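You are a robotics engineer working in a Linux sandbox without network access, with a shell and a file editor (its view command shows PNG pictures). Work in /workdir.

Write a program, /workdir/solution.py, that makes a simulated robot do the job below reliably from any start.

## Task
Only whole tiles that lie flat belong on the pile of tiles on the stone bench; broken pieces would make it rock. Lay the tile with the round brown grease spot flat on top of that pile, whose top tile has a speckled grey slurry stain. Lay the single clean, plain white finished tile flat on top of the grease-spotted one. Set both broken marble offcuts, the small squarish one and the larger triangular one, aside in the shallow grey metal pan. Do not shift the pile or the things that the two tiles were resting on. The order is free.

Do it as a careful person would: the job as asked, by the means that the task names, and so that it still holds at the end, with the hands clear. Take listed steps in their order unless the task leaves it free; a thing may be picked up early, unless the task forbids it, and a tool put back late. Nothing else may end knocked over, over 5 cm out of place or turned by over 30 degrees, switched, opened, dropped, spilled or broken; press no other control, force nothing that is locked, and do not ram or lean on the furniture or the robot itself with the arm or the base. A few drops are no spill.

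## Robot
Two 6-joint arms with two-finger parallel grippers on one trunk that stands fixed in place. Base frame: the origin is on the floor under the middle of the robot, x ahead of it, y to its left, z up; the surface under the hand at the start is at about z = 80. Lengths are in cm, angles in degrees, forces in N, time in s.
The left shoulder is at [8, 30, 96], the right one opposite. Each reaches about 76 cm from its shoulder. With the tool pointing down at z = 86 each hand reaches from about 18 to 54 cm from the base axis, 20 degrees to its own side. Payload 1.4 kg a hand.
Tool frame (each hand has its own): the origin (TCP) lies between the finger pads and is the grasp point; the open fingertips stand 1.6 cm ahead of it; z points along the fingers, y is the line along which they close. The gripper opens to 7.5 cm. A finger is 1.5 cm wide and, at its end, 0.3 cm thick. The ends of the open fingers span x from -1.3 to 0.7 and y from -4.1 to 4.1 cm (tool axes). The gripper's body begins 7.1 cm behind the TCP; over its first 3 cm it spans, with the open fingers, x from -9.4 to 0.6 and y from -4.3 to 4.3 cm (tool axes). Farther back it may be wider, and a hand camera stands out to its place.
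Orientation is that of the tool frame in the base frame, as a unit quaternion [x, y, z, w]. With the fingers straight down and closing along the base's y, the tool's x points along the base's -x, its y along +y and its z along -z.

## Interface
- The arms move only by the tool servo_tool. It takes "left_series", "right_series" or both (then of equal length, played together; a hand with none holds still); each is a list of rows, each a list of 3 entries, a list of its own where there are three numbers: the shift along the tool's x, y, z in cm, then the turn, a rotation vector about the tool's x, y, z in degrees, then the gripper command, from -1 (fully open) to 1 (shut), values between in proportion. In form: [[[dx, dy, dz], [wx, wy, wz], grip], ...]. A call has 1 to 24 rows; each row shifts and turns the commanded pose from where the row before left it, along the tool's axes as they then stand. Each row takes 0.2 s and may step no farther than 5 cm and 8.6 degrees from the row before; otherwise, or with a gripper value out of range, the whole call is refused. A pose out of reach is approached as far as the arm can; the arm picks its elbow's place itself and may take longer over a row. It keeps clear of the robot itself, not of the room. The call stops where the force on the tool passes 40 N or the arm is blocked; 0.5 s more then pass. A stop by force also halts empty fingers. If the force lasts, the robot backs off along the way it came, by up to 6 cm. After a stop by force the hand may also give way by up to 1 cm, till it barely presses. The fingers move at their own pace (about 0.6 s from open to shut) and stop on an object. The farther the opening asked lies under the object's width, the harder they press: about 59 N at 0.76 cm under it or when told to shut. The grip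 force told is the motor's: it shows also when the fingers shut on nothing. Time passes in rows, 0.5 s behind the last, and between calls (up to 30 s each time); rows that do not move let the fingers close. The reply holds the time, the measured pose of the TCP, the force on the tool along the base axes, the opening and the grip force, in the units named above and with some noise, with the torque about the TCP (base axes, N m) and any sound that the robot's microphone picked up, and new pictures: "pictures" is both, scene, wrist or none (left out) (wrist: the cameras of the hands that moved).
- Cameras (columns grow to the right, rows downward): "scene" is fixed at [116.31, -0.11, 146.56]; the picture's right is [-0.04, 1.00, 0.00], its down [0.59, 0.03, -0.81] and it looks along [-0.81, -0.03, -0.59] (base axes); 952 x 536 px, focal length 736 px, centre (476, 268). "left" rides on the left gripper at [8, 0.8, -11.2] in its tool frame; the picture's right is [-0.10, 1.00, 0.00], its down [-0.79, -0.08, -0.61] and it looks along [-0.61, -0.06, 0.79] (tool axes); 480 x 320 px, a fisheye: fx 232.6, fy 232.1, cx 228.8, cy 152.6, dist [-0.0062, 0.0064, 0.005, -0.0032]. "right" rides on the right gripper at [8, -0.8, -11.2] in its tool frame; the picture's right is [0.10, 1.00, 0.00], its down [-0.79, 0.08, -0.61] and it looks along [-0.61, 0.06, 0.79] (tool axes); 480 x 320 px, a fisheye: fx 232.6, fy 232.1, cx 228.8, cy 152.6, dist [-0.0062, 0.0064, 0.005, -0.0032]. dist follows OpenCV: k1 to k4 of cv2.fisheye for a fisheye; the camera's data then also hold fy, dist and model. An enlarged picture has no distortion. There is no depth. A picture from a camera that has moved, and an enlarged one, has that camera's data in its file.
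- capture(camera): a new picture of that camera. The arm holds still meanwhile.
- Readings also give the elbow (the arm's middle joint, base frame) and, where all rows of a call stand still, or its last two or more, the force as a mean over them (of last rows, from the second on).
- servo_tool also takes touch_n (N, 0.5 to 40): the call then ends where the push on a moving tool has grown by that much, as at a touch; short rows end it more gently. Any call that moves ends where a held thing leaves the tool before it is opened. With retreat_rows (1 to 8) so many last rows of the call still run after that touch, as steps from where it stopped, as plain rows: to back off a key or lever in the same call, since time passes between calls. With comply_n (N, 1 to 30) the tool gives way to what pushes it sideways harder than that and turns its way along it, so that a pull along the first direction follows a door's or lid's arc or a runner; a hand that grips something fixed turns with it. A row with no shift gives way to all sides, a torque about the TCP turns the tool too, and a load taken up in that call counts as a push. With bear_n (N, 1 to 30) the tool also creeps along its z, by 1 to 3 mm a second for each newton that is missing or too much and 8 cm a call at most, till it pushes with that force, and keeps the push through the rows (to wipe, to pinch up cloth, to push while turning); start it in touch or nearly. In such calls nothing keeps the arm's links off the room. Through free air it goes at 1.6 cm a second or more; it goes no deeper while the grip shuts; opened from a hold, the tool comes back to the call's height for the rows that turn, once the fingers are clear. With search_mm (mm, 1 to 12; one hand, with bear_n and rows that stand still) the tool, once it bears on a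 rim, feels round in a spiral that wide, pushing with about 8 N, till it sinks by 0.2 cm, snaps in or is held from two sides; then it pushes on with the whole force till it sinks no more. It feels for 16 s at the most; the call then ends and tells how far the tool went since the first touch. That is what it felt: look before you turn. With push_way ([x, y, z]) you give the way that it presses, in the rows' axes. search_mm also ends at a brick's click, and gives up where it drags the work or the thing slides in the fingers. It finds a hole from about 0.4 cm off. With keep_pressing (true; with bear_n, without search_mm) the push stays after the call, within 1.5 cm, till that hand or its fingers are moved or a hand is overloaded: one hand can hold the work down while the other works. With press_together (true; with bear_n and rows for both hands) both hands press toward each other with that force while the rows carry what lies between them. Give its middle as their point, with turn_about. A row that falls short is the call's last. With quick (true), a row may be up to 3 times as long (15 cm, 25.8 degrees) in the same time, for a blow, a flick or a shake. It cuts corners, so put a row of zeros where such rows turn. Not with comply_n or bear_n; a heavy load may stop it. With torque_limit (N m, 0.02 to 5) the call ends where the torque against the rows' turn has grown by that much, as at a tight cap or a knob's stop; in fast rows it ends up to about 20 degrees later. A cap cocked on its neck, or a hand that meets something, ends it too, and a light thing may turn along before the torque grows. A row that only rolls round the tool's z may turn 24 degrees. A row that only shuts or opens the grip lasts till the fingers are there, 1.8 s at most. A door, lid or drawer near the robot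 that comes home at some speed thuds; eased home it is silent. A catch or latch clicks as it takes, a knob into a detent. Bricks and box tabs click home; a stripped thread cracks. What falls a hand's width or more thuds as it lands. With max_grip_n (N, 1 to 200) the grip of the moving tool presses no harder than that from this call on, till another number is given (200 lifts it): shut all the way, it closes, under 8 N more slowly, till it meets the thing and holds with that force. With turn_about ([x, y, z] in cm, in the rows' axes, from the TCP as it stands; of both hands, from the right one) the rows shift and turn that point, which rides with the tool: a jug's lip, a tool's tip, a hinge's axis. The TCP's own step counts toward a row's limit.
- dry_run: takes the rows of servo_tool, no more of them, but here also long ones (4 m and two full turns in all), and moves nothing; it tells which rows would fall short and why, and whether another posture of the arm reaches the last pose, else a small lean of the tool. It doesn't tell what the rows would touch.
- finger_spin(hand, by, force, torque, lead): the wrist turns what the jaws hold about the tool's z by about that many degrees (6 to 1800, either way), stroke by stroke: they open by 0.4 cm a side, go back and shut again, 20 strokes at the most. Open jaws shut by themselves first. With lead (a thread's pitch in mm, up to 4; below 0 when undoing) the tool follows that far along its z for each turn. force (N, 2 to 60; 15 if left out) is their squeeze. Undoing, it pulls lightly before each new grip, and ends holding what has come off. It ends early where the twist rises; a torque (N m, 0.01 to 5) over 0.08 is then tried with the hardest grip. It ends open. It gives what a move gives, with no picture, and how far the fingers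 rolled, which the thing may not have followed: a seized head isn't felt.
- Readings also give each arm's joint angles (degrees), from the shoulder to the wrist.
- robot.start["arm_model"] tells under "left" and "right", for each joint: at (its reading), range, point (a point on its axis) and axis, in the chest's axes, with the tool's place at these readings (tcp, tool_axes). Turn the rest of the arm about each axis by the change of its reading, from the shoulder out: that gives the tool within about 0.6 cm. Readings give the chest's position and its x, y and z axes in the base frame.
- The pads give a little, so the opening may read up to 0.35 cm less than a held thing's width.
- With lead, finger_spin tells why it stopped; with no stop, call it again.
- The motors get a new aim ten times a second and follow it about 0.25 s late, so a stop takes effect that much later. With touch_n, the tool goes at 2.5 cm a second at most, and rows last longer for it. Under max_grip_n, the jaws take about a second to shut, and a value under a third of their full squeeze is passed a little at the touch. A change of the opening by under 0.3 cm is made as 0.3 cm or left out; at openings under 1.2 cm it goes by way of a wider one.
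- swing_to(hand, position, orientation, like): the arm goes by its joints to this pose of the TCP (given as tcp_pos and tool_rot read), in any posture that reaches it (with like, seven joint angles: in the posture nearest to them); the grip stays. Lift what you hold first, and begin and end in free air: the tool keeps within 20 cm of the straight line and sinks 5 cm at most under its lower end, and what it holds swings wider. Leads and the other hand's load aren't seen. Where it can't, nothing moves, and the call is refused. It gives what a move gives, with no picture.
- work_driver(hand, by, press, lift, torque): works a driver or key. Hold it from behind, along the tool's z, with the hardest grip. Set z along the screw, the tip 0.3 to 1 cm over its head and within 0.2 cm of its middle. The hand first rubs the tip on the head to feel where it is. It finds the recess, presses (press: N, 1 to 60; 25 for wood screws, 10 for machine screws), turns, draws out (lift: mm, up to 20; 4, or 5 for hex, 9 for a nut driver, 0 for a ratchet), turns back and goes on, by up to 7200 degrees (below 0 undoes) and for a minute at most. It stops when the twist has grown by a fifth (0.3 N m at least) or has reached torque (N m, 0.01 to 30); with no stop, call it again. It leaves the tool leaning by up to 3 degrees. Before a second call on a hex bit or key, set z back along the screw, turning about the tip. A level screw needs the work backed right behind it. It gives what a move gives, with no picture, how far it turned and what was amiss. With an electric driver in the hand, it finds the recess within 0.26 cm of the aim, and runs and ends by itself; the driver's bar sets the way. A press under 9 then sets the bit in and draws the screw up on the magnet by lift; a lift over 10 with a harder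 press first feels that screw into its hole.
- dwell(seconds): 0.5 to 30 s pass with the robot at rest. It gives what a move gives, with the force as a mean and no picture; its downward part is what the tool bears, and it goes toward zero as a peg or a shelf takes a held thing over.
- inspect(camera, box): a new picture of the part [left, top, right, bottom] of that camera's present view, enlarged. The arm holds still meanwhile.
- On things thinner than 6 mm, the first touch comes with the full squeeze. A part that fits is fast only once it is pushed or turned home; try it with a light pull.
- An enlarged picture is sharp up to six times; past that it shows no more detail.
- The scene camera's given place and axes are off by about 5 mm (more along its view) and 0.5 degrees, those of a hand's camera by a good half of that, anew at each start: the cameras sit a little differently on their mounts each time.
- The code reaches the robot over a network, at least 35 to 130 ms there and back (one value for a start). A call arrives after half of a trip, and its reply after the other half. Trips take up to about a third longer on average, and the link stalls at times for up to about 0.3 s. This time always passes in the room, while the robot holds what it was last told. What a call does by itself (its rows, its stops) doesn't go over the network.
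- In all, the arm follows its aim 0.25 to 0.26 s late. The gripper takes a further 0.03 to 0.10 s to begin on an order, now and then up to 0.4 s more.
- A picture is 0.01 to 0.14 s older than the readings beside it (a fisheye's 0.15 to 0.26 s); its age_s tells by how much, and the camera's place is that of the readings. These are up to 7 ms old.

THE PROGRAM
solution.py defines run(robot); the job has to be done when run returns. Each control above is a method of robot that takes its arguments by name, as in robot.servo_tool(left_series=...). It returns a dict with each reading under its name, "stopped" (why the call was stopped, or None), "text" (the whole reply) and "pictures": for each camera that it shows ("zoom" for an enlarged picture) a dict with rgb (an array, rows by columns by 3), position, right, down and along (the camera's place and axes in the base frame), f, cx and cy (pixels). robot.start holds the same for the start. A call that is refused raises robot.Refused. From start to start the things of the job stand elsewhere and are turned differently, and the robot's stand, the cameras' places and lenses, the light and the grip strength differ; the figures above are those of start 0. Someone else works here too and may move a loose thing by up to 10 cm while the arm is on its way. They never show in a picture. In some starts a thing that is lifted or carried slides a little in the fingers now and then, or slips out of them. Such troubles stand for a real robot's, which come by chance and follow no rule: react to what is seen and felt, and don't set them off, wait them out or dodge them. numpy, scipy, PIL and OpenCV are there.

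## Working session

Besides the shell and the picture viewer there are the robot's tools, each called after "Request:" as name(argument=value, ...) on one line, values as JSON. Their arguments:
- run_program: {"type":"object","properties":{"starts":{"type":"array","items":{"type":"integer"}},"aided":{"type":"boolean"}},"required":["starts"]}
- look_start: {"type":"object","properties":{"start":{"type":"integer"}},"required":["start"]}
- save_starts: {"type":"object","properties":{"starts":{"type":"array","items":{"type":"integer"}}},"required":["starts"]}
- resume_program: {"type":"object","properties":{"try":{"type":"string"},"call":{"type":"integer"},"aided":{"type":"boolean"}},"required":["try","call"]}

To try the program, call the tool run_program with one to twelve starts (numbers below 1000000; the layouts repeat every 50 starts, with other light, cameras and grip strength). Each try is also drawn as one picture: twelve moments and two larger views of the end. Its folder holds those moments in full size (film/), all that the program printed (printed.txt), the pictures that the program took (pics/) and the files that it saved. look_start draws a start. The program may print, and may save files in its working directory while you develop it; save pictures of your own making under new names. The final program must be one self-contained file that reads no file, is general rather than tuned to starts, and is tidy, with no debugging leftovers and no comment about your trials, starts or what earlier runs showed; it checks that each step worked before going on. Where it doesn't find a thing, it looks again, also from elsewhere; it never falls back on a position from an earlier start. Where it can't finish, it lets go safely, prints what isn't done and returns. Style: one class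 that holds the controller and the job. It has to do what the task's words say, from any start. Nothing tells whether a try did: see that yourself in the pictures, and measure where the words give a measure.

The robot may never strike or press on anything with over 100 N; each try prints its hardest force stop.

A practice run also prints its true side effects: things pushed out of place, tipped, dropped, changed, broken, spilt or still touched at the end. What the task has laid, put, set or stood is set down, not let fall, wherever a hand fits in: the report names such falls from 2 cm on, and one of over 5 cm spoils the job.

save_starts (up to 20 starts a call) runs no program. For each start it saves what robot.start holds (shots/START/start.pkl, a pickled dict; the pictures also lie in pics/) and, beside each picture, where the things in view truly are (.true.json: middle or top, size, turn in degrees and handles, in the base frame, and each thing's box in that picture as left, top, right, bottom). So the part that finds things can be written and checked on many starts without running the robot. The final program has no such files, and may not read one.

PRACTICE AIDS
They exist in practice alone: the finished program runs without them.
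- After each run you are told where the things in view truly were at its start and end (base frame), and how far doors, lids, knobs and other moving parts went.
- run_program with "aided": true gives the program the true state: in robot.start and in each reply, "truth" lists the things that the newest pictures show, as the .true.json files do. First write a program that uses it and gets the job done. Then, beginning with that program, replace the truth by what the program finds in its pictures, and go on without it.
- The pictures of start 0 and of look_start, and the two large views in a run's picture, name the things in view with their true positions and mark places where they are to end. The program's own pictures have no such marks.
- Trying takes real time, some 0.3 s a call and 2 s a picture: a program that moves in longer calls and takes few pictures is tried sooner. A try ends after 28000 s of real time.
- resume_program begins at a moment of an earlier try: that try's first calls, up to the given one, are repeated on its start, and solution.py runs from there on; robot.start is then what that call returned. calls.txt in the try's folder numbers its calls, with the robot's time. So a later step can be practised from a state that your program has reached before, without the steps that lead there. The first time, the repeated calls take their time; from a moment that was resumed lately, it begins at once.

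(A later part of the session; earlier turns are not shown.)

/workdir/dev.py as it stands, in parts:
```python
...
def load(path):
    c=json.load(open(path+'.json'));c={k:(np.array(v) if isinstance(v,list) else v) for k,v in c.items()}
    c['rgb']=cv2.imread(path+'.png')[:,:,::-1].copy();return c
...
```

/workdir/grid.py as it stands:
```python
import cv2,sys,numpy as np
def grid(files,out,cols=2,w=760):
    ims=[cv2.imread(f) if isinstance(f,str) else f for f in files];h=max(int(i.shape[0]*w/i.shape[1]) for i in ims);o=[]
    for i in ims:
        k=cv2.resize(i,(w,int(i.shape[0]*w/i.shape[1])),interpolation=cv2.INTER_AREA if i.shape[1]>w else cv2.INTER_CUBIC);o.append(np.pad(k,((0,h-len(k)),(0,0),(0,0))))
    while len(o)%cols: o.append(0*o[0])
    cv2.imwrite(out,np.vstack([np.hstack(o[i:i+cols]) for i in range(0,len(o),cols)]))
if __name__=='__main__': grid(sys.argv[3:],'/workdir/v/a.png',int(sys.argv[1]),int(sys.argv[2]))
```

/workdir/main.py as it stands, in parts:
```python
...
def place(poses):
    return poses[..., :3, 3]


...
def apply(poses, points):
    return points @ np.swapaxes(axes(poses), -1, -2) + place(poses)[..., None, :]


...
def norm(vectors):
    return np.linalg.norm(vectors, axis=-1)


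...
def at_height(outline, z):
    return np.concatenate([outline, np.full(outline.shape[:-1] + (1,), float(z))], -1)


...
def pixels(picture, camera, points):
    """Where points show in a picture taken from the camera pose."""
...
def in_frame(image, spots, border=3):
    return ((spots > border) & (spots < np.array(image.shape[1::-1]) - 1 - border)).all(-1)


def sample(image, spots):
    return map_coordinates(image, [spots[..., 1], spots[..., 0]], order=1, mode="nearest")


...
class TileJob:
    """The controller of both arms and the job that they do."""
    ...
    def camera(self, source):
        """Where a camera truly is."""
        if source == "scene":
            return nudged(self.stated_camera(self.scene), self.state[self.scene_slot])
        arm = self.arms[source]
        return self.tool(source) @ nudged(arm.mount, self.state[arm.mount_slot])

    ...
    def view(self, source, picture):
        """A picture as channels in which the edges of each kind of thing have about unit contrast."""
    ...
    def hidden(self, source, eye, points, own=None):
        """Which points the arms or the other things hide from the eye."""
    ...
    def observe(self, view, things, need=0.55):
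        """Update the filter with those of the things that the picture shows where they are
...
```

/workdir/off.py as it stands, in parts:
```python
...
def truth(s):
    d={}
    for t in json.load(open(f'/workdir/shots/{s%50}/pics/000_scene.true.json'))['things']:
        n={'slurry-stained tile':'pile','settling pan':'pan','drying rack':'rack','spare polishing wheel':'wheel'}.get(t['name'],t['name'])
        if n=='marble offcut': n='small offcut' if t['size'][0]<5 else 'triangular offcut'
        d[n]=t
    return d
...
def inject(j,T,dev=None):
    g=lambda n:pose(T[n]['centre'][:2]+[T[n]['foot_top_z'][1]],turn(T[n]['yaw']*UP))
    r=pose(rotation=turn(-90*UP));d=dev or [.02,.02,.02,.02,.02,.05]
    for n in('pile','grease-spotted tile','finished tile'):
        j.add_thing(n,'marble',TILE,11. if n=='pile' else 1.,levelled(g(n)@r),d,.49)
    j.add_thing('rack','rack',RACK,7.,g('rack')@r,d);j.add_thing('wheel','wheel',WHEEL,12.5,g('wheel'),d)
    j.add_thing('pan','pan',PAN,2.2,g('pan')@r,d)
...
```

Request:
run_program(starts=[2,5,7,8,9,10,12,14,19,25,28,39], aided=true)

```text
start 2: the program ran to its end; ended at 31 s after 32 calls; force stops 0; side effects: none; picture: runs/008_start2/film.png
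truly, at the start (base frame, cm): grease-spotted tile middle [58.5, -15.2, 87.5], turned 90.0 degrees; slurry-stained tile middle [59.0, 5.0, 90.5], turned 90.0 degrees; finished tile middle [56.4, 27.5, 93.0], turned 90.0 degrees; marble offcut middle [44.8, 13.4, 80.5], turned -140.0 degrees; settling pan middle [42.0, -9.0, 81.1], turned 180.0 degrees; marble offcut middle [40.4, -32.7, 80.5], turned -31.0 degrees; spare polishing wheel middle [56.5, 27.9, 86.2], turned 90.0 degrees; drying rack middle [59.0, -20.0, 83.5], turned 90.0 degrees; raw tile middle [59.0, 5.0, 89.5], turned 90.0 degrees; raw tile middle [59.0, 5.0, 88.5], turned 90.0 degrees; raw tile middle [59.0, 5.0, 87.5], turned 90.0 degrees; raw tile middle [59.0, 5.0, 84.5], turned 90.0 degrees; raw tile middle [59.0, 5.0, 83.5], turned 90.0 degrees; raw tile middle [59.0, 5.0, 82.5], turned 90.0 degrees; raw tile middle [59.0, 5.0, 81.5], turned 90.0 degrees; raw tile middle [60.5, 5.0, 86.5], turned 90.0 degrees
truly, at the end (base frame, cm): grease-spotted tile middle [58.5, -15.2, 87.5], turned 90.0 degrees; slurry-stained tile middle [59.0, 5.0, 90.5], turned 90.0 degrees; finished tile middle [56.4, 27.5, 93.0], turned 90.0 degrees; marble offcut middle [44.8, 13.4, 80.5], turned -140.0 degrees; settling pan middle [42.0, -9.0, 81.1], turned 180.0 degrees; marble offcut middle [40.4, -32.7, 80.5], turned -31.0 degrees; spare polishing wheel middle [56.5, 27.9, 86.2], turned 90.0 degrees; drying rack middle [59.0, -20.0, 83.5], turned 90.0 degrees; batch card middle [68.0, -53.0, 80.1], turned -90.0 degrees

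start 5: the program ran to its end; ended at 31 s after 32 calls; force stops 0; side effects: none; picture: runs/008_start5/film.png
truly, at the start (base frame, cm): grease-spotted tile middle [58.5, -10.2, 87.5], turned 90.0 degrees; slurry-stained tile middle [59.0, 10.0, 90.5], turned 90.0 degrees; finished tile middle [56.4, 32.5, 93.0], turned 90.0 degrees; marble offcut middle [41.1, 16.8, 80.5], turned -154.0 degrees; settling pan middle [42.0, -4.0, 81.1], turned 180.0 degrees; marble offcut middle [43.2, -29.8, 80.5], turned 39.0 degrees; spare polishing wheel middle [56.5, 32.9, 86.2], turned 90.0 degrees; drying rack middle [59.0, -15.0, 83.5], turned 90.0 degrees; raw tile middle [59.0, 10.0, 88.5], turned 90.0 degrees; raw tile middle [59.0, 10.0, 89.5], turned 90.0 degrees; raw tile middle [59.0, 10.0, 87.5], turned 90.0 degrees; raw tile middle [59.0, 10.0, 84.5], turned 90.0 degrees; raw tile middle [59.0, 10.0, 83.5], turned 90.0 degrees; raw tile middle [59.0, 10.0, 82.5], turned 90.0 degrees; raw tile middle [59.0, 10.0, 81.5], turned 90.0 degrees; raw tile middle [60.5, 10.0, 86.5], turned 90.0 degrees
truly, at the end (base frame, cm): grease-spotted tile middle [58.5, -10.2, 87.5], turned 90.0 degrees; slurry-stained tile middle [59.0, 10.0, 90.5], turned 90.0 degrees; finished tile middle [56.4, 32.5, 93.0], turned 90.0 degrees; marble offcut middle [41.1, 16.8, 80.5], turned -154.0 degrees; settling pan middle [42.0, -4.0, 81.1], turned 180.0 degrees; marble offcut middle [43.2, -29.8, 80.5], turned 39.0 degrees; spare polishing wheel middle [56.5, 32.9, 86.2], turned 90.0 degrees; batch card middle [68.0, -48.0, 80.1], turned -90.0 degrees

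start 7: the program ran to its end; ended at 33 s after 32 calls; force stops 0; side effects: none; picture: runs/008_start7/film.png
truly, at the start (base frame, cm): grease-spotted tile middle [58.5, -15.2, 87.5], turned 90.0 degrees; slurry-stained tile middle [59.0, 5.0, 90.5], turned 90.0 degrees; finished tile middle [56.4, 27.5, 93.0], turned 90.0 degrees; marble offcut middle [45.1, -3.6, 80.5], turned 164.0 degrees; settling pan middle [41.8, -17.2, 81.1], turned 171.0 degrees; marble offcut middle [39.4, -35.2, 80.5], turned 50.0 degrees; drying rack middle [59.0, -20.0, 83.5], turned 90.0 degrees; spare polishing wheel middle [56.5, 27.9, 86.2], turned 90.0 degrees; batch card middle [68.0, -53.0, 80.1], turned -90.0 degrees; raw tile middle [59.0, 5.0, 88.5], turned 90.0 degrees; raw tile middle [59.0, 5.0, 89.5], turned 90.0 degrees; raw tile middle [59.0, 5.0, 87.5], turned 90.0 degrees; raw tile middle [59.0, 5.0, 84.5], turned 90.0 degrees; raw tile middle [59.0, 5.0, 83.5], turned 90.0 degrees; raw tile middle [59.0, 5.0, 82.5], turned 90.0 degrees; raw tile middle [59.0, 5.0, 81.5], turned 90.0 degrees
truly, at the end (base frame, cm): grease-spotted tile middle [58.5, -15.2, 87.5], turned 90.0 degrees; slurry-stained tile middle [59.0, 5.0, 90.5], turned 90.0 degrees; finished tile middle [56.4, 27.5, 93.0], turned 90.0 degrees; marble offcut middle [45.1, -3.6, 80.5], turned 164.0 degrees; settling pan middle [41.8, -17.2, 81.1], turned 171.0 degrees; marble offcut middle [39.4, -35.2, 80.5], turned 50.0 degrees; spare polishing wheel middle [56.5, 27.9, 86.2], turned 90.0 degrees; drying rack middle [59.0, -20.0, 83.5], turned 90.0 degrees; batch card middle [68.0, -53.0, 80.1], turned -90.0 degrees

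start 8: the program ran to its end; ended at 31 s after 32 calls; force stops 0; side effects: none; picture: runs/008_start8/film.png
truly, at the start (base frame, cm): grease-spotted tile middle [53.5, -15.2, 87.5], turned 90.0 degrees; slurry-stained tile middle [54.0, 5.0, 90.5], turned 90.0 degrees; finished tile middle [51.4, 27.5, 93.0], turned 90.0 degrees; marble offcut middle [33.4, 9.1, 80.5], turned -152.0 degrees; settling pan middle [36.0, -20.3, 81.1], turned 168.0 degrees; marble offcut middle [38.1, -38.8, 80.5], turned -89.0 degrees; drying rack middle [54.0, -20.0, 83.5], turned 90.0 degrees; spare polishing wheel middle [51.5, 27.9, 86.2], turned 90.0 degrees; batch card middle [63.0, -53.0, 80.1], turned -90.0 degrees; raw tile middle [54.0, 5.0, 88.5], turned 90.0 degrees; raw tile middle [54.0, 5.0, 89.5], turned 90.0 degrees; raw tile middle [54.0, 5.0, 87.5], turned 90.0 degrees; raw tile middle [54.0, 5.0, 84.5], turned 90.0 degrees; raw tile middle [54.0, 5.0, 83.5], turned 90.0 degrees; raw tile middle [54.0, 5.0, 82.5], turned 90.0 degrees; raw tile middle [54.0, 5.0, 81.5], turned 90.0 degrees
truly, at the end (base frame, cm): grease-spotted tile middle [53.5, -15.2, 87.5], turned 90.0 degrees; slurry-stained tile middle [54.0, 5.0, 90.5], turned 90.0 degrees; finished tile middle [51.4, 27.5, 93.0], turned 90.0 degrees; marble offcut middle [33.4, 9.1, 80.5], turned -152.0 degrees; settling pan middle [36.0, -20.3, 81.1], turned 168.0 degrees; marble offcut middle [38.1, -38.8, 80.5], turned -89.0 degrees; spare polishing wheel middle [51.5, 27.9, 86.2], turned 90.0 degrees; drying rack middle [54.0, -20.0, 83.5], turned 90.0 degrees; batch card middle [63.0, -53.0, 80.1], turned -90.0 degrees; green belt button middle [63.0, 69.0, 88.2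], slid to -0.0 (shut 0.0, open 0.5); rubber stamp middle [64.0, -64.0, 83.9], turned -90.0 degrees
truly, parts that move: green belt button slides from 0 (shut) to 5 (open) mm: -0 at the start, -0 to -0 on the way, -0 at the end

start 9: the program ran to its end; ended at 31 s after 32 calls; force stops 0; side effects: none; picture: runs/008_start9/film.png
truly, at the start (base frame, cm): grease-spotted tile middle [53.5, -10.2, 87.5], turned 90.0 degrees; slurry-stained tile middle [54.0, 10.0, 90.5], turned 90.0 degrees; finished tile middle [51.4, 32.5, 93.0], turned 90.0 degrees; marble offcut middle [32.1, 21.6, 80.5], turned -42.0 degrees; settling pan middle [34.3, -3.8, 81.1], turned 176.0 degrees; marble offcut middle [38.9, -24.9, 80.5], turned -141.0 degrees; spare polishing wheel middle [51.5, 32.9, 86.2], turned 90.0 degrees; drying rack middle [54.0, -15.0, 83.5], turned 90.0 degrees; batch card middle [63.0, -48.0, 80.1], turned -90.0 degrees; raw tile middle [54.0, 10.0, 88.5], turned 90.0 degrees; raw tile middle [54.0, 10.0, 89.5], turned 90.0 degrees; raw tile middle [54.0, 10.0, 87.5], turned 90.0 degrees; raw tile middle [54.0, 10.0, 84.5], turned 90.0 degrees; raw tile middle [54.0, 10.0, 83.5], turned 90.0 degrees; raw tile middle [54.0, 10.0, 82.5], turned 90.0 degrees; raw tile middle [54.0, 10.0, 81.5], turned 90.0 degrees
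truly, at the end (base frame, cm): grease-spotted tile middle [53.5, -10.2, 87.5], turned 90.0 degrees; slurry-stained tile middle [54.0, 10.0, 90.5], turned 90.0 degrees; finished tile middle [51.4, 32.5, 93.0], turned 90.0 degrees; marble offcut middle [32.1, 21.6, 80.5], turned -42.0 degrees; settling pan middle [34.3, -3.8, 81.1], turned 176.0 degrees; marble offcut middle [38.9, -24.9, 80.5], turned -141.0 degrees; spare polishing wheel middle [51.5, 32.9, 86.2], turned 90.0 degrees; batch card middle [63.0, -48.0, 80.1], turned -90.0 degrees; rubber stamp middle [64.0, -59.0, 83.9], turned -90.0 degrees; drying rack middle [54.0, -15.0, 83.5], turned 90.0 degrees; raw tile middle [54.0, 10.0, 89.5], turned 90.0 degrees; raw tile middle [54.0, 10.0, 88.5], turned 90.0 degrees; raw tile middle [54.0, 10.0, 87.5], turned 90.0 degrees; raw tile middle [54.0, 10.0, 84.5], turned 90.0 degrees; raw tile middle [55.5, 10.0, 86.5], turned 90.0 degrees

start 10: the program ran to its end; ended at 32 s after 32 calls; force stops 0; side effects: none; picture: runs/008_start10/film.png
truly, at the start (base frame, cm): grease-spotted tile middle [58.5, -10.2, 87.5], turned 90.0 degrees; slurry-stained tile middle [59.0, 10.0, 90.5], turned 90.0 degrees; finished tile middle [56.4, 32.5, 93.0], turned 90.0 degrees; marble offcut middle [35.5, 11.8, 80.5], turned -115.0 degrees; settling pan middle [40.3, -3.1, 81.1], turned -6.0 degrees; marble offcut middle [51.1, -29.1, 80.5], turned 13.0 degrees; spare polishing wheel middle [56.5, 32.9, 86.2], turned 90.0 degrees; drying rack middle [59.0, -15.0, 83.5], turned 90.0 degrees; raw tile middle [59.0, 10.0, 89.5], turned 90.0 degrees; raw tile middle [59.0, 10.0, 88.5], turned 90.0 degrees; raw tile middle [59.0, 10.0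, 87.5], turned 90.0 degrees; raw tile middle [59.0, 10.0, 84.5], turned 90.0 degrees; raw tile middle [59.0, 10.0, 83.5], turned 90.0 degrees; raw tile middle [59.0, 10.0, 82.5], turned 90.0 degrees; raw tile middle [59.0, 10.0, 81.5], turned 90.0 degrees; raw tile middle [60.5, 10.0, 86.5], turned 90.0 degrees
truly, at the end (base frame, cm): grease-spotted tile middle [58.5, -10.2, 87.5], turned 90.0 degrees; slurry-stained tile middle [59.0, 10.0, 90.5], turned 90.0 degrees; finished tile middle [56.4, 32.5, 93.0], turned 90.0 degrees; marble offcut middle [35.5, 11.8, 80.5], turned -115.0 degrees; settling pan middle [40.3, -3.1, 81.1], turned -6.0 degrees; marble offcut middle [51.1, -29.1, 80.5], turned 13.0 degrees; spare polishing wheel middle [56.5, 32.9, 86.2], turned 90.0 degrees; batch card middle [68.0, -48.0, 80.1], turned -90.0 degrees

start 12: the program ran to its end; ended at 32 s after 32 calls; force stops 0; side effects: none; picture: runs/008_start12/film.png
truly, at the start (base frame, cm): grease-spotted tile middle [53.5, -15.2, 87.5], turned 90.0 degrees; slurry-stained tile middle [54.0, 5.0, 90.5], turned 90.0 degrees; finished tile middle [51.4, 27.5, 93.0], turned 90.0 degrees; marble offcut middle [41.9, 4.7, 80.5], turned -68.0 degrees; settling pan middle [37.0, -9.0, 81.1], turned 180.0 degrees; marble offcut middle [32.0, -23.9, 80.5], turned -86.0 degrees; drying rack middle [54.0, -20.0, 83.5], turned 90.0 degrees; spare polishing wheel middle [51.5, 27.9, 86.2], turned 90.0 degrees; batch card middle [63.0, -53.0, 80.1], turned -90.0 degrees; raw tile middle [54.0, 5.0, 88.5], turned 90.0 degrees; raw tile middle [54.0, 5.0, 89.5], turned 90.0 degrees; raw tile middle [54.0, 5.0, 87.5], turned 90.0 degrees; raw tile middle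 [54.0, 5.0, 84.5], turned 90.0 degrees; raw tile middle [54.0, 5.0, 83.5], turned 90.0 degrees; raw tile middle [54.0, 5.0, 82.5], turned 90.0 degrees; raw tile middle [54.0, 5.0, 81.5], turned 90.0 degrees
truly, at the end (base frame, cm): grease-spotted tile middle [53.5, -15.2, 87.5], turned 90.0 degrees; slurry-stained tile middle [54.0, 5.0, 90.5], turned 90.0 degrees; finished tile middle [51.4, 27.5, 93.0], turned 90.0 degrees; marble offcut middle [41.9, 4.7, 80.5], turned -68.0 degrees; settling pan middle [37.0, -9.0, 81.1], turned 180.0 degrees; marble offcut middle [32.0, -23.9, 80.5], turned -86.0 degrees; spare polishing wheel middle [51.5, 27.9, 86.2], turned 90.0 degrees; drying rack middle [54.0, -20.0, 83.5], turned 90.0 degrees; batch card middle [63.0, -53.0, 80.1], turned -90.0 degrees; green belt button middle [63.0, 69.0, 88.2], slid to -0.0 (shut 0.0, open 0.5); rubber stamp middle [64.0, -64.0, 83.9], turned -90.0 degrees
truly, parts that move: green belt button slides from 0 (shut) to 5 (open) mm: -0 at the start, -0 to -0 on the way, -0 at the end

start 14: the program ran to its end; ended at 31 s after 32 calls; force stops 0; side effects: none; picture: runs/008_start14/film.png
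truly, at the start (base frame, cm): grease-spotted tile middle [58.5, -15.2, 87.5], turned 90.0 degrees; slurry-stained tile middle [59.0, 5.0, 90.5], turned 90.0 degrees; finished tile middle [56.4, 27.5, 93.0], turned 90.0 degrees; marble offcut middle [51.2, 15.4, 80.5], turned 156.0 degrees; settling pan middle [42.8, -7.2, 81.1], turned 0.0 degrees; marble offcut middle [37.9, -36.8, 80.5], turned -163.0 degrees; drying rack middle [59.0, -20.0, 83.5], turned 90.0 degrees; spare polishing wheel middle [56.5, 27.9, 86.2], turned 90.0 degrees; batch card middle [68.0, -53.0, 80.1], turned -90.0 degrees; raw tile middle [59.0, 5.0, 88.5], turned 90.0 degrees; raw tile middle [59.0, 5.0, 89.5], turned 90.0 degrees; raw tile middle [59.0, 5.0, 87.5], turned 90.0 degrees; raw tile middle [59.0, 5.0, 84.5], turned 90.0 degrees; raw tile middle [59.0, 5.0, 83.5], turned 90.0 degrees; raw tile middle [59.0, 5.0, 82.5], turned 90.0 degrees; raw tile middle [59.0, 5.0, 81.5], turned 90.0 degrees
truly, at the end (base frame, cm): grease-spotted tile middle [58.5, -15.2, 87.5], turned 90.0 degrees; slurry-stained tile middle [59.0, 5.0, 90.5], turned 90.0 degrees; finished tile middle [56.4, 27.5, 93.0], turned 90.0 degrees; marble offcut middle [51.2, 15.4, 80.5], turned 156.0 degrees; settling pan middle [42.8, -7.2, 81.1], turned 0.0 degrees; marble offcut middle [37.9, -36.8, 80.5], turned -163.0 degrees; spare polishing wheel middle [56.5, 27.9, 86.2], turned 90.0 degrees; drying rack middle [59.0, -20.0, 83.5], turned 90.0 degrees

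start 19: the program ran to its end; ended at 34 s after 32 calls; force stops 0; side effects: none; picture: runs/008_start19/film.png
truly, at the start (base frame, cm): grease-spotted tile middle [58.5, -10.2, 87.5], turned 90.0 degrees; slurry-stained tile middle [59.0, 10.0, 90.5], turned 90.0 degrees; finished tile middle [56.4, 32.5, 93.0], turned 90.0 degrees; marble offcut middle [38.6, 23.5, 80.5], turned 28.0 degrees; settling pan middle [40.1, 8.4, 81.1], turned 89.0 degrees; marble offcut middle [38.9, -25.0, 80.5], turned 90.0 degrees; drying rack middle [59.0, -15.0, 83.5], turned 90.0 degrees; spare polishing wheel middle [56.5, 32.9, 86.2], turned 90.0 degrees; batch card middle [68.0, -48.0, 80.1], turned -90.0 degrees; raw tile middle [59.0, 10.0, 88.5], turned 90.0 degrees; raw tile middle [59.0, 10.0, 89.5], turned 90.0 degrees; raw tile middle [59.0, 10.0, 87.5], turned 90.0 degrees; raw tile middle [59.0, 10.0, 84.5], turned 90.0 degrees; raw tile middle [59.0, 10.0, 83.5], turned 90.0 degrees; raw tile middle [59.0, 10.0, 82.5], turned 90.0 degrees; raw tile middle [59.0, 10.0, 81.5], turned 90.0 degrees
truly, at the end (base frame, cm): grease-spotted tile middle [58.5, -10.2, 87.5], turned 90.0 degrees; slurry-stained tile middle [59.0, 10.0, 90.5], turned 90.0 degrees; finished tile middle [56.4, 32.5, 93.0], turned 90.0 degrees; marble offcut middle [38.6, 23.5, 80.5], turned 28.0 degrees; settling pan middle [40.1, 8.4, 81.1], turned 89.0 degrees; marble offcut middle [38.9, -25.0, 80.5], turned 90.0 degrees; spare polishing wheel middle [56.5, 32.9, 86.2], turned 90.0 degrees; batch card middle [68.0, -48.0, 80.1], turned -90.0 degrees

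start 25: the program ran to its end; ended at 32 s after 32 calls; force stops 0; side effects: none; picture: runs/008_start25/film.png
truly, at the start (base frame, cm): grease-spotted tile middle [63.5, -15.2, 87.5], turned 90.0 degrees; slurry-stained tile middle [64.0, 5.0, 90.5], turned 90.0 degrees; finished tile middle [61.4, 27.5, 93.0], turned 90.0 degrees; marble offcut middle [52.8, 5.0, 80.5], turned -110.0 degrees; settling pan middle [46.2, -8.0, 81.1], turned 2.0 degrees; marble offcut middle [54.5, -36.7, 80.5], turned -52.0 degrees; spare polishing wheel middle [61.5, 27.9, 86.2], turned 90.0 degrees; drying rack middle [64.0, -20.0, 83.5], turned 90.0 degrees; raw tile middle [64.0, 5.0, 88.5], turned 90.0 degrees; raw tile middle [64.0, 5.0, 89.5], turned 90.0 degrees; raw tile middle [64.0, 5.0, 87.5], turned 90.0 degrees; raw tile middle [64.0, 5.0, 84.5], turned 90.0 degrees; raw tile middle [64.0, 5.0, 83.5], turned 90.0 degrees; raw tile middle [64.0, 5.0, 82.5], turned 90.0 degrees; raw tile middle [64.0, 5.0, 81.5], turned 90.0 degrees; raw tile middle [64.0, 5.0, 80.5], turned 90.0 degrees
truly, at the end (base frame, cm): grease-spotted tile middle [63.5, -15.2, 87.5], turned 90.0 degrees; slurry-stained tile middle [64.0, 5.0, 90.5], turned 90.0 degrees; finished tile middle [61.4, 27.5, 93.0], turned 90.0 degrees; marble offcut middle [52.8, 5.0, 80.5], turned -110.0 degrees; settling pan middle [46.2, -8.0, 81.1], turned 2.0 degrees; marble offcut middle [54.5, -36.7, 80.5], turned -52.0 degrees; spare polishing wheel middle [61.5, 27.9, 86.2], turned 90.0 degrees

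start 28: the program ran to its end; ended at 32 s after 32 calls; force stops 0; side effects: none; picture: runs/008_start28/film.png
truly, at the start (base frame, cm): grease-spotted tile middle [58.5, -15.2, 87.5], turned 90.0 degrees; slurry-stained tile middle [59.0, 5.0, 90.5], turned 90.0 degrees; finished tile middle [56.4, 27.5, 93.0], turned 90.0 degrees; marble offcut middle [37.9, 15.1, 80.5], turned -166.0 degrees; settling pan middle [42.0, -9.0, 81.1], turned 180.0 degrees; marble offcut middle [39.7, -29.5, 80.5], turned -52.0 degrees; drying rack middle [59.0, -20.0, 83.5], turned 90.0 degrees; spare polishing wheel middle [56.5, 27.9, 86.2], turned 90.0 degrees; batch card middle [68.0, -53.0, 80.1], turned -90.0 degrees; raw tile middle [59.0, 5.0, 88.5], turned 90.0 degrees; raw tile middle [59.0, 5.0, 89.5], turned 90.0 degrees; raw tile middle [59.0, 5.0, 87.5], turned 90.0 degrees; raw tile middle [59.0, 5.0, 84.5], turned 90.0 degrees; raw tile middle [59.0, 5.0, 83.5], turned 90.0 degrees; raw tile middle [59.0, 5.0, 82.5], turned 90.0 degrees; raw tile middle [59.0, 5.0, 81.5], turned 90.0 degrees
truly, at the end (base frame, cm): grease-spotted tile middle [58.5, -15.2, 87.5], turned 90.0 degrees; slurry-stained tile middle [59.0, 5.0, 90.5], turned 90.0 degrees; finished tile middle [56.4, 27.5, 93.0], turned 90.0 degrees; marble offcut middle [37.9, 15.1, 80.5], turned -166.0 degrees; settling pan middle [42.0, -9.0, 81.1], turned 180.0 degrees; marble offcut middle [39.7, -29.5, 80.5], turned -52.0 degrees; spare polishing wheel middle [56.5, 27.9, 86.2], turned 90.0 degrees; drying rack middle [59.0, -20.0, 83.5], turned 90.0 degrees

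start 39: the program ran to its end; ended at 32 s after 32 calls; force stops 0; side effects: none; picture: runs/008_start39/film.png
truly, at the start (base frame, cm): grease-spotted tile middle [58.5, -15.2, 87.5], turned 90.0 degrees; slurry-stained tile middle [59.0, 5.0, 90.5], turned 90.0 degrees; finished tile middle [56.4, 27.5, 93.0], turned 90.0 degrees; marble offcut middle [38.1, 15.2, 80.5], turned 49.0 degrees; settling pan middle [41.7, -8.0, 81.1], turned -165.0 degrees; marble offcut middle [42.3, -34.6, 80.5], turned -44.0 degrees; drying rack middle [59.0, -20.0, 83.5], turned 90.0 degrees; spare polishing wheel middle [56.5, 27.9, 86.2], turned 90.0 degrees; batch card middle [68.0, -53.0, 80.1], turned -90.0 degrees; raw tile middle [59.0, 5.0, 88.5], turned 90.0 degrees; raw tile middle [59.0, 5.0, 89.5], turned 90.0 degrees; raw tile middle [59.0, 5.0, 87.5], turned 90.0 degrees; raw tile middle [59.0, 5.0, 84.5], turned 90.0 degrees; raw tile middle [59.0, 5.0, 83.5], turned 90.0 degrees; raw tile middle [59.0, 5.0, 82.5], turned 90.0 degrees; raw tile middle [59.0, 5.0, 81.5], turned 90.0 degrees
truly, at the end (base frame, cm): grease-spotted tile middle [58.5, -15.2, 87.5], turned 90.0 degrees; slurry-stained tile middle [59.0, 5.0, 90.5], turned 90.0 degrees; finished tile middle [56.4, 27.5, 93.0], turned 90.0 degrees; marble offcut middle [38.1, 15.2, 80.5], turned 49.0 degrees; settling pan middle [41.7, -8.0, 81.1], turned -165.0 degrees; marble offcut middle [42.3, -34.6, 80.5], turned -44.0 degrees; spare polishing wheel middle [56.5, 27.9, 86.2], turned 90.0 degrees; drying rack middle [59.0, -20.0, 83.5], turned 90.0 degrees; batch card middle [68.0, -53.0, 80.1], turned -90.0 degrees
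```

```bash
cd /workdir; cat >> off.py <<'EOF'
def logged(run,s): return pickle.load(open(f'/workdir/runs/{run:03d}_start{s}/log.pkl','rb'))
S8=[2,5,7,8,9,10,12,14,19,25,28,39]
EOF
cat > t15.py <<'EOF'
from off import *
from grid import grid
ims=[]
for s in S8:
    st,log=logged(8,s)
    ims+=[r['pictures']['zoom']['rgb'][:,:,::-1] for c,a,r in log if c=='inspect']
grid(ims,'v/a.png',6,300)
ims=[]
for s in (2,5,7,10,19,39):
    st,log=logged(8,s)
    ims+=[r['pictures'][a['camera']]['rgb'][:200,:,::-1] for c,a,r in log if c=='capture' and a['camera']!='scene'][:5]
    ims.pop(-3)
grid(ims,'v/b.png',4,480)
EOF
timeout 100 python t15.py
```

```text
(no output)
```

View /workdir/v/a.png

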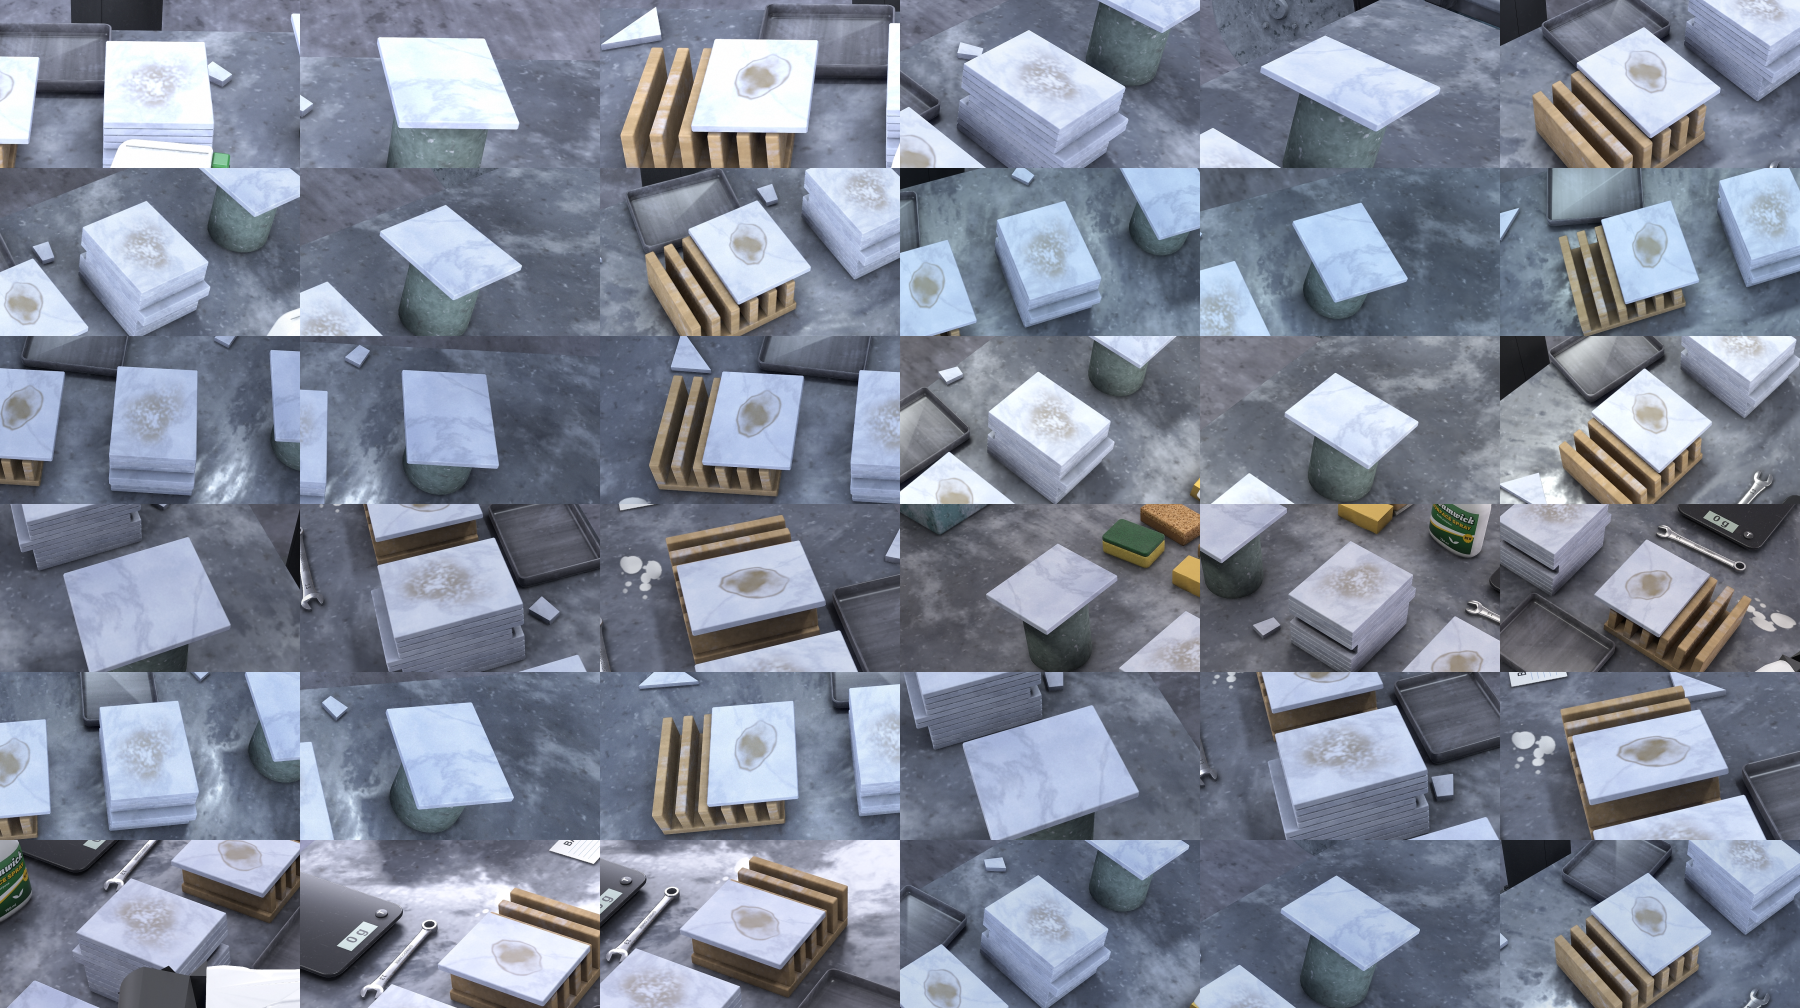

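View /workdir/v/b.png

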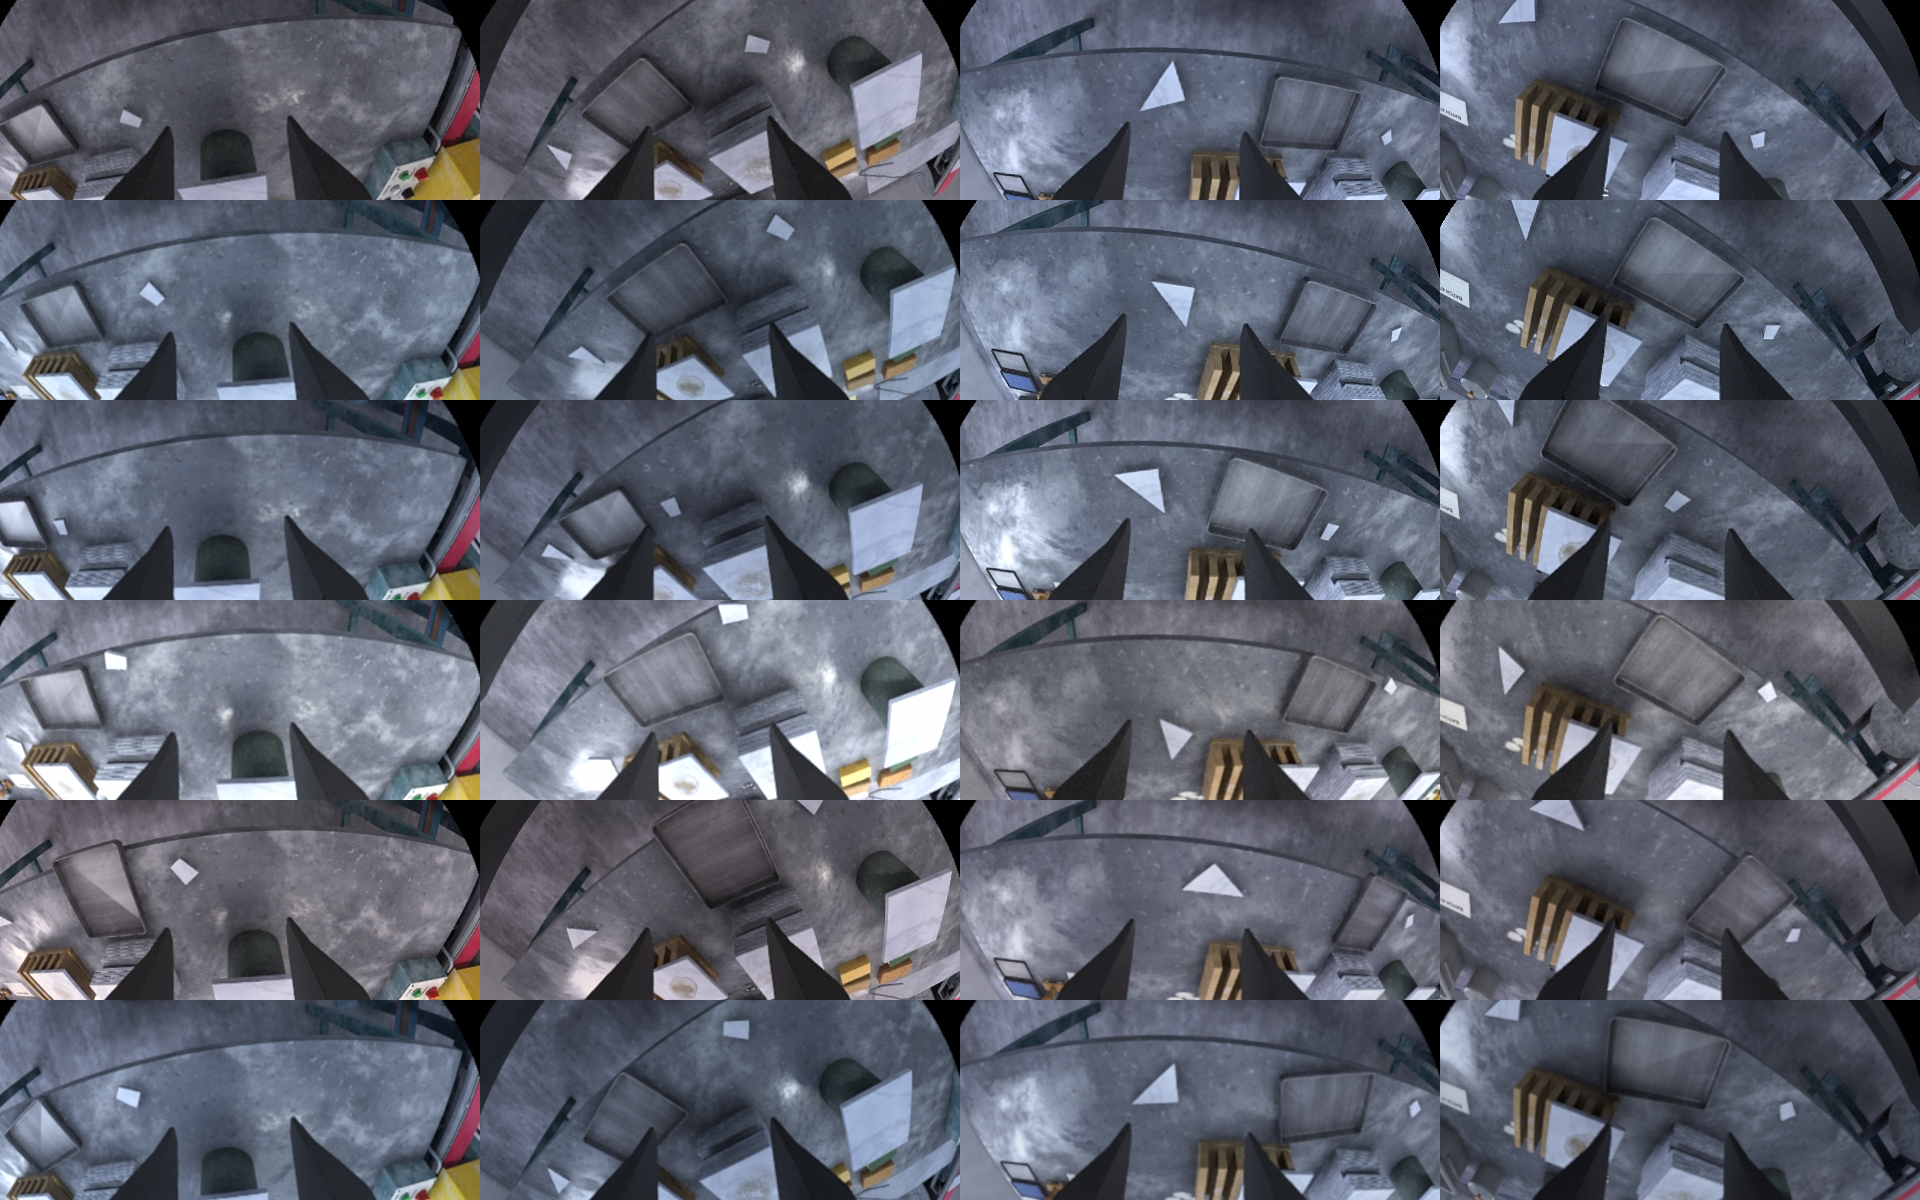

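```bash
cd /workdir; cat > t16.py <<'EOF'
from off import *
N=('finished tile','pile','grease-spotted tile')
def feats(j,v,t):
    grid=np.stack(np.meshgrid(np.linspace(-6.3,6.3,43),np.linspace(-4.8,4.8,33)),-1).reshape(-1,2)
    P=apply(t.pose,at_height(grid,0));cam=j.camera(v.source);u=pixels(v.picture,cam,P)
    ok=in_frame(v.grey,u)&~j.hidden(v.source,place(cam),P,t)
    mid=norm(grid)<3;out=norm(grid)>5
    if ok[mid].mean()<.8 or ok[out].mean()<.3: return [np.nan]*3
    R,G,B=(sample(v.rgb[...,i],u) for i in range(3))
    b0,r0=np.median(B[out&ok]),np.median(R[out&ok]);m=mid&ok
    return [1-np.percentile(B[m],15)/b0,1-B[m].mean()/b0,R[m].mean()/r0-B[m].mean()/b0]
for s in S8:
    st,log=logged(8,s);j=TileJob(Record(start=st));inject(j,truth(s));F=[]
    for c,a,r in [('capture',{'camera':'scene'},st)]+log:
        j.reply={**j.reply,**r};v=j.view(a['camera'],r['pictures']['zoom' if c=='inspect' else a['camera']])
        sh=j.observe(v,[j.things[n] for n in N])
        F.append([feats(j,v,j.things[n]) if sh.get(n,0)>.55 else [np.nan]*3 for n in N])
    F=np.array(F)*100
    print(s,'raw',F[0].T.round(0).tolist(),'zoom',np.nanmean(F[2:5],0).T.round(0).tolist(),'wrist',np.nanmean(F[5:],0).T.round(0).tolist(),np.isfinite(F[5:,:,0]).sum(0))
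EOF
timeout 500 python -W ignore t16.py | sed 's/\.0//g'
```

```text
2 raw [[1, 4, 27], [0, 2, 11], [-7, -4, -2]] zoom [[0, 9, 33], [0, 4, 14], [-1, -6, -2]] wrist [[4, 22, 28], [0, 15, 18], [-0, 5, 8]] [5 4 4]
5 raw [[10, 16, 32], [5, 9, 16], [-3, -2, 3]] zoom [[2, 20, 34], [1, 11, 18], [-1, 0, 5]] wrist [[3, 20, 31], [-0, 14, 19], [-0, 3, 7]] [5 4 4]
7 raw [[1, 14, 31], [0, 9, 15], [1, -1, 3]] zoom [[3, 20, 36], [1, 12, 19], [-1, 3, 6]] wrist [[3, 21, 21], [-0, 14, 13], [0, 5, 6]] [5 4 3]
8 raw [[3, 17, 32], [1, 10, 18], [1, 1, 5]] zoom [[3, 23, 37], [-0, 15, 22], [0, 5, 9]] wrist [[3, 20, 31], [1, 13, 19], [0, 4, 7]] [5 5 4]
9 raw [[8, 19, 39], [3, 12, 22], [-0, 2, 7]] zoom [[3, 24, 43], [-0, 16, 26], [0, 6, 10]] wrist [[3, 22, 29], [-1, 15, 18], [0, 5, 7]] [5 3 3]
10 raw [[14, 20, 34], [8, 12, 19], [-1, 2, 7]] zoom [[3, 22, 35], [1, 13, 20], [-1, 3, 7]] wrist [[1, 14, 23], [0, 9, 12], [-0, 2, 2]] [5 4 3]
12 raw [[5, 24, 45], [1, 16, 26], [1, 4, 9]] zoom [[5, 27, 46], [1, 17, 26], [-0, 5, 9]] wrist [[5, 19, 31], [1, 13, 19], [0, 4, 5]] [5 5 4]
14 raw [[2, 23, nan], [-2, 16, nan], [1, 6, nan]] zoom [[5, 25, 41], [1, 17, 24], [0, 5, 10]] wrist [[3, 22, 26], [-0, 15, 16], [-0, 5, 8]] [5 5 3]
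19 raw [[1, 12, 31], [-0, 6, 15], [0, -2, 2]] zoom [[3, 20, 35], [1, 12, 19], [-1, 3, 5]] wrist [[3, 21, 29], [-0, 15, 18], [-0, 4, 7]] [5 4 4]
25 raw [[4, 24, 45], [-0, 16, 26], [2, 5, 9]] zoom [[5, 27, 46], [1, 17, 26], [-0, 6, 10]] wrist [[3, 17, 29], [1, 12, 18], [-1, 3, 7]] [4 3 4]
28 raw [[2, 16, 27], [-0, 10, 14], [0, 1, 3]] zoom [[nan, 22, 31], [nan, 14, 18], [nan, 6, 7]] wrist [[4, 23, 24], [1, 16, 15], [-0, 6, 7]] [5 3 3]
39 raw [[1, 14, 29], [-0, 7, 14], [3, -3, 1]] zoom [[3, 21, 35], [1, 12, 20], [-1, 2, 6]] wrist [[4, 21, 22], [0, 15, 13], [-0, 5, 5]] [3 4 3]
```

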